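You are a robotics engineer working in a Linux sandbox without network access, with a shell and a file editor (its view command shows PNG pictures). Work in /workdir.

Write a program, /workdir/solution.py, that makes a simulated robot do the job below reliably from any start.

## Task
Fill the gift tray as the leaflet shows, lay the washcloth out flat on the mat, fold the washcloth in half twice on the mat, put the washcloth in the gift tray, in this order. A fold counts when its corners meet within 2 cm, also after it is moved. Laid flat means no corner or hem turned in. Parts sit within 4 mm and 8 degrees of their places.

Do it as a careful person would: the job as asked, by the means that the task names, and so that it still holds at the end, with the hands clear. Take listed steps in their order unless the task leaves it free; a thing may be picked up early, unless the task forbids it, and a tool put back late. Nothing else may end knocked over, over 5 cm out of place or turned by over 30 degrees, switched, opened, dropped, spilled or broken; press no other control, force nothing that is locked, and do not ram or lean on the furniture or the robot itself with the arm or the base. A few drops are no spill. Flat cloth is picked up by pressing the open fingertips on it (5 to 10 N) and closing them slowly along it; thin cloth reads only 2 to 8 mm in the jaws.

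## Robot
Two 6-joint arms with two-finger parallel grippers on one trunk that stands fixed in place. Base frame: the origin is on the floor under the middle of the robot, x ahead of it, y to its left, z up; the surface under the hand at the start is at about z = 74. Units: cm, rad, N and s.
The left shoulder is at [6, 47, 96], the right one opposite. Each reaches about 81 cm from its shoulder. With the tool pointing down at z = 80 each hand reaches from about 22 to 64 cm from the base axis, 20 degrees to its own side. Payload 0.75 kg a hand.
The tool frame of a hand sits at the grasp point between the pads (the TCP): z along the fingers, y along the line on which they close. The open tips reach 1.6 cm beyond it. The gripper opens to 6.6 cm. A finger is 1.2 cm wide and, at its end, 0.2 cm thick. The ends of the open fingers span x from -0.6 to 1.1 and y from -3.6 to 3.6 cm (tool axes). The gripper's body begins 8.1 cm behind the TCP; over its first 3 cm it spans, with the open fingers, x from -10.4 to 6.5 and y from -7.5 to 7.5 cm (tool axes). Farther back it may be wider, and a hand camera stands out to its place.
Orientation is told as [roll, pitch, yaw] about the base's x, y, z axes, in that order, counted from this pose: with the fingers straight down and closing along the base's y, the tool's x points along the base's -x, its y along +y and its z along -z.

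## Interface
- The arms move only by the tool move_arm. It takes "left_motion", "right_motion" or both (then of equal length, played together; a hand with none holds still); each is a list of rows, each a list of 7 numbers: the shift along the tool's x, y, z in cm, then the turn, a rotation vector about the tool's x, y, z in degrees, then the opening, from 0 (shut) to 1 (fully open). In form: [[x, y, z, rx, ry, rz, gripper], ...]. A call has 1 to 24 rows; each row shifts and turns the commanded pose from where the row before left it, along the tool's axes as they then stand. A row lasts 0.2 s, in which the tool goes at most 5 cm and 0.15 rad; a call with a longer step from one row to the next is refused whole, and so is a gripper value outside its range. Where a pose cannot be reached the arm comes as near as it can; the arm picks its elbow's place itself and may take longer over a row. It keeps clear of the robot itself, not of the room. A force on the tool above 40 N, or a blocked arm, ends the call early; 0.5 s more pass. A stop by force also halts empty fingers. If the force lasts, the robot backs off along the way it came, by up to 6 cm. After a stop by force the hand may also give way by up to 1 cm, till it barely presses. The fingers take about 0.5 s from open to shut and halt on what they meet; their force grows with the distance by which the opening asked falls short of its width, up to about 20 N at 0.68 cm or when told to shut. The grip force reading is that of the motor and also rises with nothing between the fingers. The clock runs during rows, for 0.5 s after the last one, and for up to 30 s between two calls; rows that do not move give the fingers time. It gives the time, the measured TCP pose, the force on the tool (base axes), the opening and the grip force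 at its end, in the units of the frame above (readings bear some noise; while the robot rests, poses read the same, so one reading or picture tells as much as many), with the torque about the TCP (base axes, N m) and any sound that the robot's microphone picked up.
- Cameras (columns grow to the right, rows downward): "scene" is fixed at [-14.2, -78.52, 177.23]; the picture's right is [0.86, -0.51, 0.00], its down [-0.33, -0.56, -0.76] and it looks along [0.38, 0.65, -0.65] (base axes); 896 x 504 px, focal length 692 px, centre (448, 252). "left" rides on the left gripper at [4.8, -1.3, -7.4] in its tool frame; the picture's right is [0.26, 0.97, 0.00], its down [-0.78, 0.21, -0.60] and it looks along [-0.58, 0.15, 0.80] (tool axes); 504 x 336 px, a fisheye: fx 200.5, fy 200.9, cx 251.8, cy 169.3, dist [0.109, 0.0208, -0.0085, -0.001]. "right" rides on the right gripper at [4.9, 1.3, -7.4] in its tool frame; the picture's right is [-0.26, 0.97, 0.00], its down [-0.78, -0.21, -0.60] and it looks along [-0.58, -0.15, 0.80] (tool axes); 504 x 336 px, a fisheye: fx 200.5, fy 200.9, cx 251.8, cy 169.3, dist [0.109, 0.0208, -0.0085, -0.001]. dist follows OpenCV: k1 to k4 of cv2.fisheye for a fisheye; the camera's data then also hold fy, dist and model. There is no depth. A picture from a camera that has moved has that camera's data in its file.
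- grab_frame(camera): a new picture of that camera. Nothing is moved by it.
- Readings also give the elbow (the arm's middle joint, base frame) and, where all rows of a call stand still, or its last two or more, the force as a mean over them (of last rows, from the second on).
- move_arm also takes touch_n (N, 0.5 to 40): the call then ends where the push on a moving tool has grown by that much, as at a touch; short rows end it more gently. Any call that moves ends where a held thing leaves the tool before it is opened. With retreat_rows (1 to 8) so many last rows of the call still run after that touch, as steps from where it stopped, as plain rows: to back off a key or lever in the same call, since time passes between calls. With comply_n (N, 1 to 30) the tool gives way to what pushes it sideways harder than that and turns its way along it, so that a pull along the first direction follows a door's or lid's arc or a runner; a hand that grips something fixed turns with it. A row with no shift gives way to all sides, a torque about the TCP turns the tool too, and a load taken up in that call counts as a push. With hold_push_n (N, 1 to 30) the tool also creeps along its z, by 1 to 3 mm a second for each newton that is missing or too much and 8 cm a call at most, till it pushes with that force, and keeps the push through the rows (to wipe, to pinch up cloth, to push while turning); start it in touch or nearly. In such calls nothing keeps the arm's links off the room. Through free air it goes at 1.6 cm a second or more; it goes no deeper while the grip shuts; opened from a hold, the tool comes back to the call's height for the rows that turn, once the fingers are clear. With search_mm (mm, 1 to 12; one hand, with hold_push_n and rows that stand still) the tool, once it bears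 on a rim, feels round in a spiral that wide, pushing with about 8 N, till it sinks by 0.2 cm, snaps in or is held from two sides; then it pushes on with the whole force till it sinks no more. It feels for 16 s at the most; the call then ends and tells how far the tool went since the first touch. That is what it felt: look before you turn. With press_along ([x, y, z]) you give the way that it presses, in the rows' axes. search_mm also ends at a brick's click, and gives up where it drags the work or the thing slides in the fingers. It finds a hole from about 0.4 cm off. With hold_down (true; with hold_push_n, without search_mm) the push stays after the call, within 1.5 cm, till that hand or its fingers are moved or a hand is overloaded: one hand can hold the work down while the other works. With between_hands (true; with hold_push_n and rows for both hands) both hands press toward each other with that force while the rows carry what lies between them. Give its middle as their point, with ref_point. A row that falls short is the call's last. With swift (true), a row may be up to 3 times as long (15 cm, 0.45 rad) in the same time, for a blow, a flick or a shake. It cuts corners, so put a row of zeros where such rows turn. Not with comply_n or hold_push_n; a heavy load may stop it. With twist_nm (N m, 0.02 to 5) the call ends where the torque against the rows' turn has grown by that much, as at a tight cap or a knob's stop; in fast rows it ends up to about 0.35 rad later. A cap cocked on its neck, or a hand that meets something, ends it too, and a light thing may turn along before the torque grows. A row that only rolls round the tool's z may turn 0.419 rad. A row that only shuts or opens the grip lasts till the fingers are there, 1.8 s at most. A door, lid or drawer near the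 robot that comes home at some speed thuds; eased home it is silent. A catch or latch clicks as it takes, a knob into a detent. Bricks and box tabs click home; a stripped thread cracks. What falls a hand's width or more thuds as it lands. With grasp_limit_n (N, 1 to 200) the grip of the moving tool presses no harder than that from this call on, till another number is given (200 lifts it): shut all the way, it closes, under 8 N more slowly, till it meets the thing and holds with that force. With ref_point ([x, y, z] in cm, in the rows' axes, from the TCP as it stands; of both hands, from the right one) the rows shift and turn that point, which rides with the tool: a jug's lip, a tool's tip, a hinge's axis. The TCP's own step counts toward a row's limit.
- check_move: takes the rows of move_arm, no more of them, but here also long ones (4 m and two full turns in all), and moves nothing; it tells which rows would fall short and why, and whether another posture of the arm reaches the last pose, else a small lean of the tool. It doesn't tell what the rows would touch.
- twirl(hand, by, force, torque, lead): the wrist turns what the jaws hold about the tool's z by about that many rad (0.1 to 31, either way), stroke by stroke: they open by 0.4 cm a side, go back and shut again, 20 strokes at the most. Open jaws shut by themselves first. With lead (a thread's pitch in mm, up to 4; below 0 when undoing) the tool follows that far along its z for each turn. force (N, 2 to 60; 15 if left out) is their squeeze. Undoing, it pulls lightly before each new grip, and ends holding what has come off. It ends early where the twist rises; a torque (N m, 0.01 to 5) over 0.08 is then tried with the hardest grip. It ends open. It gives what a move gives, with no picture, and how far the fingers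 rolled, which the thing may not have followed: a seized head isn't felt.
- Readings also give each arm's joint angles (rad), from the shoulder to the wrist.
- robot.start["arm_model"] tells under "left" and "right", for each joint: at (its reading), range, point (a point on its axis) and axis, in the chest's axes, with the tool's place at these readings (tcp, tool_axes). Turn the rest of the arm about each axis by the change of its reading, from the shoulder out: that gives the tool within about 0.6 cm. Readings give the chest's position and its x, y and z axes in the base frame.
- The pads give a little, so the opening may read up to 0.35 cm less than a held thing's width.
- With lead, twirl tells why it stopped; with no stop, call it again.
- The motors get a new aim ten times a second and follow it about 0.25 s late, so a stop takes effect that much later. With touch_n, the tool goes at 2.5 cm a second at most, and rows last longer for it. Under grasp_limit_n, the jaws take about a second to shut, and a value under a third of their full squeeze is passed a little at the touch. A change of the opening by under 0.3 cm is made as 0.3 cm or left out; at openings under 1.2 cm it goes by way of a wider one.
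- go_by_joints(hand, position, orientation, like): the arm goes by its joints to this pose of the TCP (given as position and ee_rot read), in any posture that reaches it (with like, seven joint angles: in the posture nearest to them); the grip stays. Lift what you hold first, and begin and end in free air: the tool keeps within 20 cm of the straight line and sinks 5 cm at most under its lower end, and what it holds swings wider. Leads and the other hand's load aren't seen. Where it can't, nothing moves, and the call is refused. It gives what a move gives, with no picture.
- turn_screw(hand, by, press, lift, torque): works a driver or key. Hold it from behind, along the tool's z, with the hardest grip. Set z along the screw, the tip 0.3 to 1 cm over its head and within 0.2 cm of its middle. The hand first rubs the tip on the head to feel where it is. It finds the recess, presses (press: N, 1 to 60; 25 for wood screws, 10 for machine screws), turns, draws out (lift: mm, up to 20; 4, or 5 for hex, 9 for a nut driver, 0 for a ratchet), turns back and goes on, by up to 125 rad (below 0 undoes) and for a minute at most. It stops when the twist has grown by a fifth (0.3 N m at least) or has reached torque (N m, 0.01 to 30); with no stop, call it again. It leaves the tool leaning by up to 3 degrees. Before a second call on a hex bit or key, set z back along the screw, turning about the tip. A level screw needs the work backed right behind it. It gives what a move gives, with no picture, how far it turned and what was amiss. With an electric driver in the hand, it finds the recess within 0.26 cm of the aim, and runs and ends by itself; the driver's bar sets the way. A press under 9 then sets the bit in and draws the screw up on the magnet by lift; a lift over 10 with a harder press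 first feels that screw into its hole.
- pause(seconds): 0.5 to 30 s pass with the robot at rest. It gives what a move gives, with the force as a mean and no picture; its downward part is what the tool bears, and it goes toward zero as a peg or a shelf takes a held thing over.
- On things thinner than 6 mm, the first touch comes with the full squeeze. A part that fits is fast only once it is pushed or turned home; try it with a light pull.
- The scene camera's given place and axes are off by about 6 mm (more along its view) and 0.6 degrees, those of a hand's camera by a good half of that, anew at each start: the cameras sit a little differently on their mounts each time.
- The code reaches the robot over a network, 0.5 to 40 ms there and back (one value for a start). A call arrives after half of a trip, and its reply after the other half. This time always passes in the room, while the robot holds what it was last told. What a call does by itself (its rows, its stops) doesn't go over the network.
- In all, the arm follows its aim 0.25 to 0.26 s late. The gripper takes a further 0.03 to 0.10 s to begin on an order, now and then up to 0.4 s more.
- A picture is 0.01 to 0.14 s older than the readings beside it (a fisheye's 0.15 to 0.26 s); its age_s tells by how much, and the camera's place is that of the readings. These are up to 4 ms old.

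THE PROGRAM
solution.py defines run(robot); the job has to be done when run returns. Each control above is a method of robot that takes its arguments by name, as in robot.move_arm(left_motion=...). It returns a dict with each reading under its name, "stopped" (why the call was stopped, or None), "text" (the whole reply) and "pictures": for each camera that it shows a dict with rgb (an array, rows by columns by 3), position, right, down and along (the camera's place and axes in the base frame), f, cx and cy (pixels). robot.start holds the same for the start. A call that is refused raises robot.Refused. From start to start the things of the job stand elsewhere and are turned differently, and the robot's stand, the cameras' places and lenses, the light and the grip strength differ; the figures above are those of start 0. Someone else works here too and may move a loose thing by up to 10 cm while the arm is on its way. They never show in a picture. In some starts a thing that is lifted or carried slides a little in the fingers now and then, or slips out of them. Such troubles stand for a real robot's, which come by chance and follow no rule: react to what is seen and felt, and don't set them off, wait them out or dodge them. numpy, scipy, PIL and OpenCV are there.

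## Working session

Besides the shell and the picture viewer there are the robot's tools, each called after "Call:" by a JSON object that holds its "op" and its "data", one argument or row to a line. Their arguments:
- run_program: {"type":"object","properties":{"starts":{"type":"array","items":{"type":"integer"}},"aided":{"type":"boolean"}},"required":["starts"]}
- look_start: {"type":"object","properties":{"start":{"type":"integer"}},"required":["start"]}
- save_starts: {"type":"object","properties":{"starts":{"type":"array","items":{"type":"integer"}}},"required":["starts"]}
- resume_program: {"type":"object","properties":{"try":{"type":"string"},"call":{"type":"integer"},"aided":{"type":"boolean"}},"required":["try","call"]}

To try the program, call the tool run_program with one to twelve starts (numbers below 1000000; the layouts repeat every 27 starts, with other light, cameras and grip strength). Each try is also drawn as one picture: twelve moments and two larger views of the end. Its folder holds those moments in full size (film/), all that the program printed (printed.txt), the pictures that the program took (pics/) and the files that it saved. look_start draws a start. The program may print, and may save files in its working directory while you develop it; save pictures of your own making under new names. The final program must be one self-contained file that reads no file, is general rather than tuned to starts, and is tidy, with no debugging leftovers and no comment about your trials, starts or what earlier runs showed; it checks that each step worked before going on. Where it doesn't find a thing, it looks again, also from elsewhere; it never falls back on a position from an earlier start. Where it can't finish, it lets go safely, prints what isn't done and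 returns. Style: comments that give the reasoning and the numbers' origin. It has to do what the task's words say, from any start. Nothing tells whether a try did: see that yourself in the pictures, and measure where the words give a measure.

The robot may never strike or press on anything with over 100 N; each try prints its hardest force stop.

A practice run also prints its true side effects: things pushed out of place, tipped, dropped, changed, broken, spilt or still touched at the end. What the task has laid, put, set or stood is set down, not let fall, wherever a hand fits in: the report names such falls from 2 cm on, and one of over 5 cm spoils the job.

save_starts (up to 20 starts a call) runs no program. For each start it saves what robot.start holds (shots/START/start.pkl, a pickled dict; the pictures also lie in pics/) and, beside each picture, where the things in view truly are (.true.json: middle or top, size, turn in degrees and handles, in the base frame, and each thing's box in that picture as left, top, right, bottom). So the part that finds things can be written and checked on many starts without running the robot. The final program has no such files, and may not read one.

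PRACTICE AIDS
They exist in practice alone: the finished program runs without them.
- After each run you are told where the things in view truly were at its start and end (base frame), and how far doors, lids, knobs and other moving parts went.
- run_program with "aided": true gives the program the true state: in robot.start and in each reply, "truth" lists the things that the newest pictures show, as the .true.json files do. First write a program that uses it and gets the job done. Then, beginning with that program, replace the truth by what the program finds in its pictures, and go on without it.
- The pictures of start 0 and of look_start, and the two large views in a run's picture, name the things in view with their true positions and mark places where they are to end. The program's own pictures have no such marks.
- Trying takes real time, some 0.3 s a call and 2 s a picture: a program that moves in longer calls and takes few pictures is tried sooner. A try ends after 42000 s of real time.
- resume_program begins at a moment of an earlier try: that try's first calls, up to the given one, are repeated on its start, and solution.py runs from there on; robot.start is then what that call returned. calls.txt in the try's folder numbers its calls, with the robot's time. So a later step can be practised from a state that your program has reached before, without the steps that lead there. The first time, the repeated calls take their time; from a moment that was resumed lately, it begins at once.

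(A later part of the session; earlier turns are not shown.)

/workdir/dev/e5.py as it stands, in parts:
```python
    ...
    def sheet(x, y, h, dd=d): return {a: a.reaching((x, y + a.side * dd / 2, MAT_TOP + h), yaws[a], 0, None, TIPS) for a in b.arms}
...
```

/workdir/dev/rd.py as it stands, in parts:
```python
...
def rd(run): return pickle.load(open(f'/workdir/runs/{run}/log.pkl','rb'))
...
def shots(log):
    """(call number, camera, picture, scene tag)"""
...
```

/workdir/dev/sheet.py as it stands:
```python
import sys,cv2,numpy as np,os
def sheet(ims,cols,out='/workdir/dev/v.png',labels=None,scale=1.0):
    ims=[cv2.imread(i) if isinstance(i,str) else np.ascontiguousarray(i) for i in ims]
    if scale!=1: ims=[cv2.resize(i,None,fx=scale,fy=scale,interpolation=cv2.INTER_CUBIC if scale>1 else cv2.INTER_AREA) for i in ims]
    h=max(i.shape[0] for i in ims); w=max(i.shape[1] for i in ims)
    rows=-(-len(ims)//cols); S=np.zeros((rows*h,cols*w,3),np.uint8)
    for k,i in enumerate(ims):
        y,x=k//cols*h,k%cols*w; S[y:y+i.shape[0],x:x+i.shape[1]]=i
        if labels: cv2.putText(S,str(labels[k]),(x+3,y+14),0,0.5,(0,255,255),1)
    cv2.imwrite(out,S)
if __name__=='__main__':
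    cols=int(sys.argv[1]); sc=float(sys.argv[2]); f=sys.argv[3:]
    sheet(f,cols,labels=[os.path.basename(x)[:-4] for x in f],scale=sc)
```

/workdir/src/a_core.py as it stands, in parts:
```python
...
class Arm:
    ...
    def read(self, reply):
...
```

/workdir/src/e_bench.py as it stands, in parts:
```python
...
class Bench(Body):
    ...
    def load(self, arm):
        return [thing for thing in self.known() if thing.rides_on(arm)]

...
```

```bash
cd /workdir
cat dev/t_film.py dev/show.py; ls runs/020_start191/ runs/020_start191/film; ls runs/020_start191/pics | tr '\n' ' ' | cut -c1-1500
```

```text
exec(open('/workdir/dev/rd.py').read())
log=rd(sys.argv[1]); lo,hi=(int(a) for a in sys.argv[2:4]) if len(sys.argv)>2 else (0,9999); S=[s for s in shots(log) if lo<=s[0]<=hi]
ims=[];lab=[]
st=[k for n,k,r in log if n=='note' and k['tag']=='state']
for s in S[:16]:
    k=[k for k in st if k['n']<=s[0]]
    ims.append(crop(s[2],k[-1]['C'].mean(0)-(0,0,4),half=55) if s[1]=='scene' else s[2]['rgb'][:,:,::-1]); lab.append(f'{s[0]} {k[-1]["name"] if k else ""}')
sheet(ims,4,labels=lab,scale=0.8)
exec(open('/workdir/dev/rd.py').read())
# usage: show.py cols scale run:n,n,n run:n ...   (pictures at or just before call n)
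cols=int(sys.argv[1]); sc=float(sys.argv[2]); ims=[]; lab=[]
for a in sys.argv[3:]:
    run,ns=a.split(':'); S=shots(rd(run))
    for n in ns.split(','):
        if '-' in n: lo,hi=map(int,n.split('-')); L=[s for s in S if lo<=s[0]<=hi]
        else: L=[[s for s in S if s[0]<=int(n)][-1]]
        for s in L: ims.append(cv2.resize(s[2]['rgb'][:,:,::-1],(504,336))); lab.append(f'{run[-7:]} {s[0]} {s[1][0]} {s[3]}')
sheet(ims,cols,labels=lab,scale=sc)
runs/020_start191/:
calls.txt
film
film.png
log.pkl
pics
printed.txt
solution.py

runs/020_start191/film:
00_0s.png
01_44s.png
02_68s.png
03_108s.png
04_159s.png
05_199s.png
06_273s.png
07_318s.png
08_438s.png
09_606s.png
10_640s.png
11_694s.png
000_left.json 000_left.png 000_right.json 000_right.png 000_scene.json 000_scene.png 003_left.json 003_left.png 004_right.json 004_right.png 008_left.json 008_left.png 009_right.json 009_right.png 013_left.json 013_left.png 014_right.json 014_right.png 017_left.json 017_left.png 018_right.json 018_right.png 022_left.json 022_left.png 023_right.json 023_right.png 027_left.json 027_left.png 028_right.json 028_right.png 031_left.json 031_left.png 032_right.json 032_right.png 036_left.json 036_left.png 037_right.json 037_right.png 040_left.json 040_left.png 041_right.json 041_right.png 045_left.json 045_left.png 049_left.json 049_left.png 054_left.json 054_left.png 070_left.json 070_left.png 071_right.json 071_right.png 074_left.json 074_left.png 075_right.json 075_right.png 079_left.json 079_left.png 087_right.json 087_right.png 107_left.json 107_left.png 108_right.json 108_right.png 111_left.json 111_left.png 112_right.json 112_right.png 116_left.json 116_left.png 130_left.json 130_left.png 131_right.json 131_right.png 135_right.json 135_right.png 163_left.json 163_left.png 164_right.json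 164_right.png 168_right.json 168_right.png 172_right.json 172_right.png 182_right.json 182_right.png 192_right.json 192_right.png 198_scene.json 198_scene.png 204_right.json 204_right.png 214_right.json 214_right.png 221_scene.json 221_scene.png 227_right.json 227_right.png 237_right.json 237_right.png 243_scene.json 243_scene.png 249_right.json 249_right.png 252_left.json 252_left.png 253_rig
```

```bash
cd /workdir && python3 dev/show.py 3 1.0 020_start191:107-145 2>&1 | tail -3
```

```text
(no output)
```

View /workdir/dev/v.png

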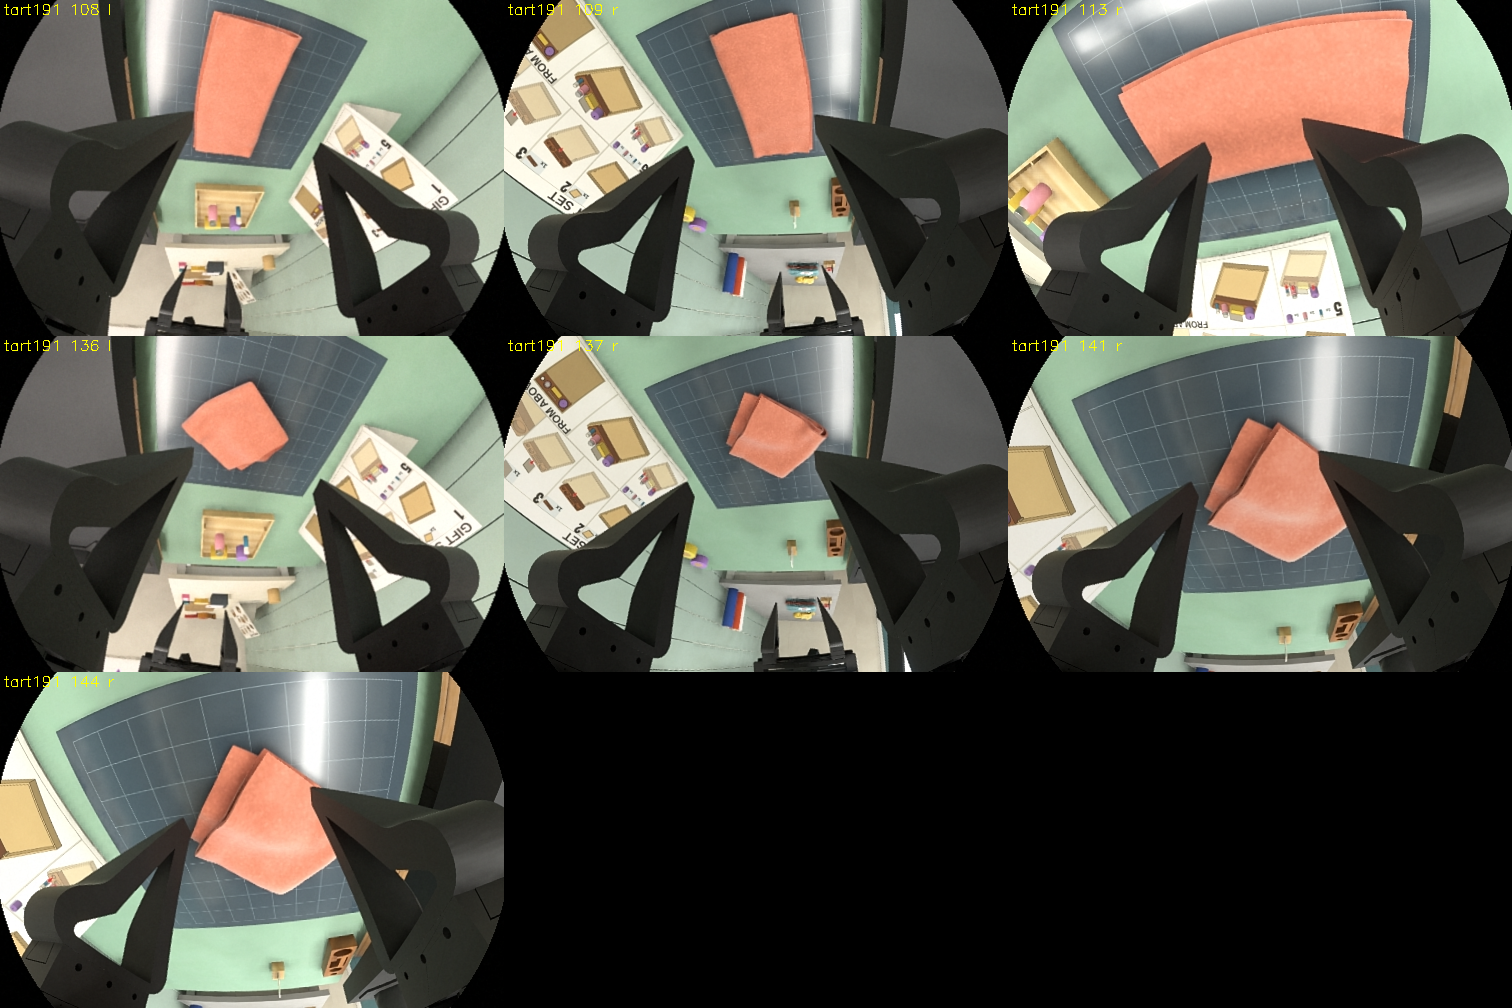

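```bash
cd /workdir && cat > /tmp/z.py <<'E'
exec(open('/workdir/dev/rd.py').read())
ims=[];lab=[]
for run,ns in (('020_start191',(141,174,216,389,428)),('020_start190',(160,318)),('020_start200',(184,422)),('020_start202',(249,401)),('020_start208',(330,))):
    S=shots(rd(run))
    for n in ns:
        s=[s for s in S if s[0]<=n][-1]; im=s[2]['rgb'][:,:,::-1]
        ims.append(cv2.resize(im[60:240,170:370],None,fx=2.4,fy=2.4,interpolation=cv2.INTER_CUBIC)); lab.append(f'{run[-3:]} {s[0]}')
sheet(ims,4,labels=lab,scale=0.9)
E
python3 /tmp/z.py
```

```text
(no output)
```

View /workdir/dev/v.png

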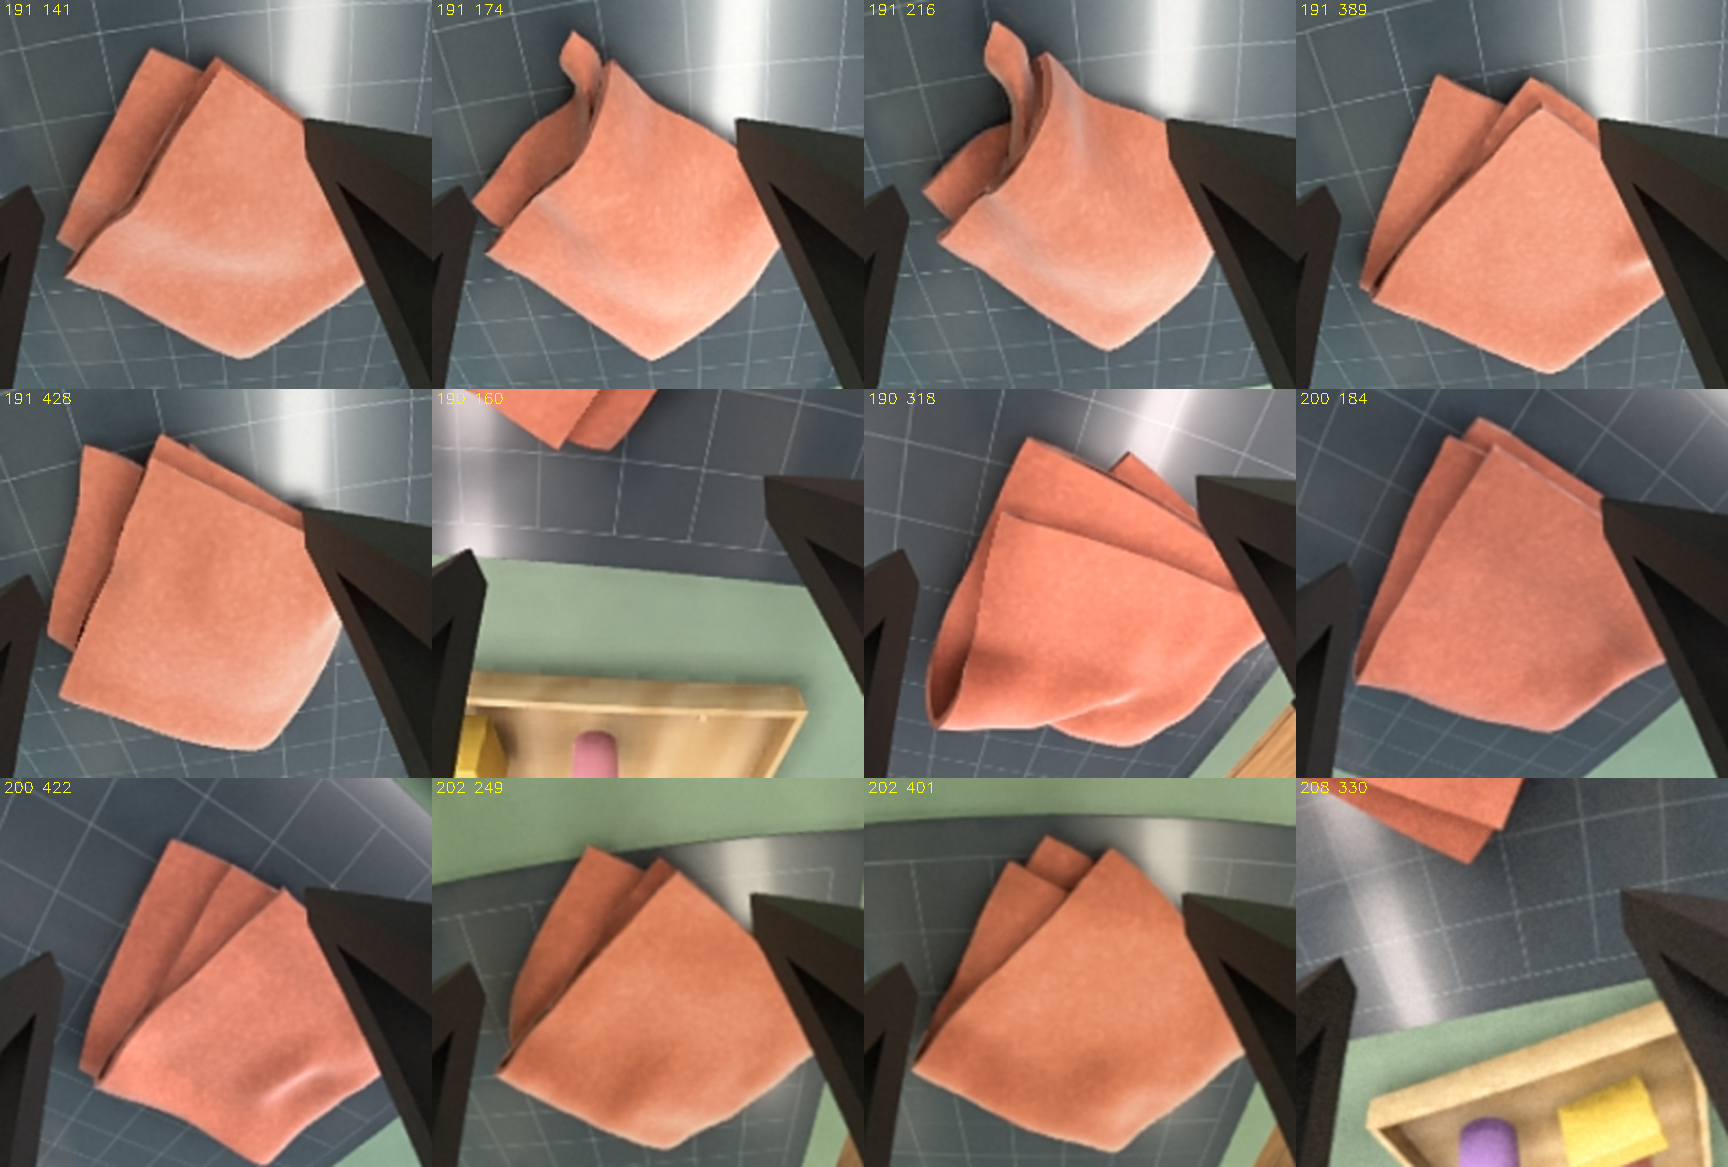

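```bash
cd /workdir && cat > /tmp/h.py <<'E'
import sys,pickle,numpy as np,glob
np.set_printoptions(precision=1,suppress=True,linewidth=220)
for run in sorted(glob.glob('/workdir/runs/020_*')):
    log=pickle.load(open(f'{run}/log.pkl','rb')); first=False
    for name,k,r in log:
        if name!='note' or k['tag']!='state': continue
        C=np.array(k['C'])
        if k['name']=='fold1':
            o=np.argsort(C[:,1]); pr=[sorted(p,key=lambda i:C[i,2]) for p in (o[:2],o[2:])]; first=True; F=C
        if k['name'] in('hang','swept') and first:
            u=k['way']; v=np.cross([0,0,1],u); L=np.c_[(C-k['tip'])@u,(C-k['tip'])@v,C[:,2]-(k['tip'][2] if k['name']=='hang' else 74.2)]
            print(run[-3:],k['name'].ljust(5),'way%4.0f'%np.degrees(np.arctan2(u[1],u[0])),' | '.join(f"in {L[a]} out {L[b]}" for a,b in pr), 'w',k['w'])
            if k['name']=='swept': first=False
E
python3 /tmp/h.py
```

```text
190 hang  way 150 in [ -0.3   5.5 -14.7] out [ -0.7   5.4 -12.3] | in [  1.1   5.9 -14.6] out [  2.8   5.6 -13.7] w 0.81
190 swept way 150 in [-14.1   6.7   1. ] out [-12.1   6.6   2. ] | in [-13.6   7.    0.6] out [-11.    7.9   0.3] w 0.78
190 hang  way 149 in [ -1.7   5.3 -14.9] out [ -1.4   3.6 -13.6] | in [  2.9   4.3 -14.9] out [  3.4   4.6 -14.1] w 0.78
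190 swept way 149 in [-15.    4.3   0.9] out [-14.    2.4   1.5] | in [-14.7   4.4   0.3] out [-10.5   6.5   0.3] w 0.78
191 hang  way 149 in [ -0.2   5.6 -11.8] out [ -1.3   6.6 -10.9] | in [  0.6   6.2 -14.6] out [  2.2   5.1 -12.8] w 0.78
191 swept way 149 in [-10.6   7.2   1.1] out [-10.    7.8   1.9] | in [-12.6   7.6   0.3] out [-9.6  7.1  0.3] w 0.78
191 hang  way 151 in [ -2.4   6.  -11.6] out [ -3.6   5.2 -10.7] | in [  1.2   5.9 -14.7] out [  1.    5.3 -12.7] w 0.7
191 swept way 151 in [-9.9  8.1  1.3] out [-9.6  7.6  2.5] | in [-13.3   7.5   0.3] out [-9.4  7.6  0.4] w 0.7
192 hang  way 121 in [ -0.8   7.  -14.1] out [ -5.1   6.7 -11. ] | in [ -0.4   7.8 -13.8] out [  3.5   6.6 -13. ] w 0.63
192 swept way 121 in [-13.3   7.9   0.7] out [-11.2   8.8   2.2] | in [-12.8   8.8   0.3] out [-10.    8.3   0.3] w 0.66
193 hang  way  58 in [ -1.3   3.8 -13.7] out [ -1.5   1.9 -13.3] | in [  2.    2.4 -15.1] out [  3.3   3.7 -14.1] w 0.9
193 swept way  58 in [-12.4   7.    1.7] out [-12.9   5.4   2.1] | in [-14.8   6.1   0.3] out [-10.8   8.    0.3] w 0.87
194 hang  way 150 in [  1.3   7.9 -11.2] out [ -0.7   8.6 -10.3] | in [  1.9   6.3 -14.8] out [  2.1   5.1 -13. ] w 0.57
194 swept way 150 in [-9.8  9.9  0.3] out [-9.  10.7  2. ] | in [-13.2   8.9   0.3] out [-10.4   7.7   0.3] w 0.55
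199 hang  way 148 in [  8.1  11.1 -15.1] out [  5.4  -2.  -10.4] | in [ 20.7 -14.  -14.3] out [ -0.4   3.6 -12.9] w 0.42
199 swept way 148 in [-12.7  11.    0.3] out [-11.2  -1.5   2.3] | in [ -3.4 -16.3   1.2] out [-11.5   5.1   0.9] w 0.42
199 hang  way 148 in [  9.7   4.2 -14.4] out [  1.9   2.  -11.6] | in [ 10.2   2.  -14.6] out [  6.3   0.3 -11.9] w 0.44
199 swept way 148 in [-9.6  5.1  0.7] out [-11.    2.5   3.3] | in [-8.8  3.2  0.9] out [-11.8   1.8   1.5] w 0.44
200 hang  way  90 in [ -0.9   6.5 -13.9] out [ -2.5   6.3 -11.9] | in [  0.4   7.3 -13.4] out [  3.    7.6 -11.7] w 0.81
200 swept way  90 in [-13.6   6.9   0.9] out [-12.2   6.9   2.7] | in [-12.9   7.6   0.9] out [-9.   9.6  0.3] w 0.84
200 hang  way  88 in [ -0.1   6.7 -13.3] out [ -2.5   6.2 -11.5] | in [  3.4   6.1 -14.8] out [  2.4   4.5 -12.7] w 0.9
200 swept way  88 in [-12.5   7.3   1.1] out [-11.3   7.1   2. ] | in [-15.4   6.3   0.3] out [-10.4   5.9   0.3] w 0.93
202 hang  way 151 in [  0.2   7.5 -12.6] out [ -2.3   7.7 -11.2] | in [  2.4   6.2 -15.1] out [  1.6   4.2 -14.2] w 0.62
202 swept way 151 in [-10.6   9.9   0.4] out [-9.8 10.5  2.2] | in [-14.2   9.    0.3] out [-11.7   7.1   0.3] w 0.59
202 hang  way 152 in [ -0.6   5.6 -13.3] out [ -3.6   7.2 -10.9] | in [  0.    7.5 -13.4] out [  2.5   6.  -13.4] w 0.59
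202 swept way 152 in [-12.7   7.2   1.3] out [-10.8   9.    1.2] | in [-12.2   8.8   0.3] out [-9.6  7.7  0.3] w 0.59
208 hang  way 151 in [ -0.4   7.1 -10.5] out [-2.   8.2 -8.7] | in [  0.3   7.8 -12.9] out [ 1.2  7.1 -9.8] w 0.78
208 swept way 151 in [-10.2   7.5   0.9] out [-8.9  8.4  1.9] | in [-11.8   8.2   0.5] out [-7.3  7.7  0.3] w 0.79
208 hang  way 151 in [  1.7   3.7 -12.3] out [  0.1   4.5 -12.1] | in [  1.7   5.8 -12.9] out [  2.4   4.8 -11.4] w 0.82
208 swept way 151 in [-11.4   6.3   0.6] out [-11.2   7.2   1.5] | in [-10.5   8.2   0.3] out [-7.9  6.8  0.3] w 0.82
```

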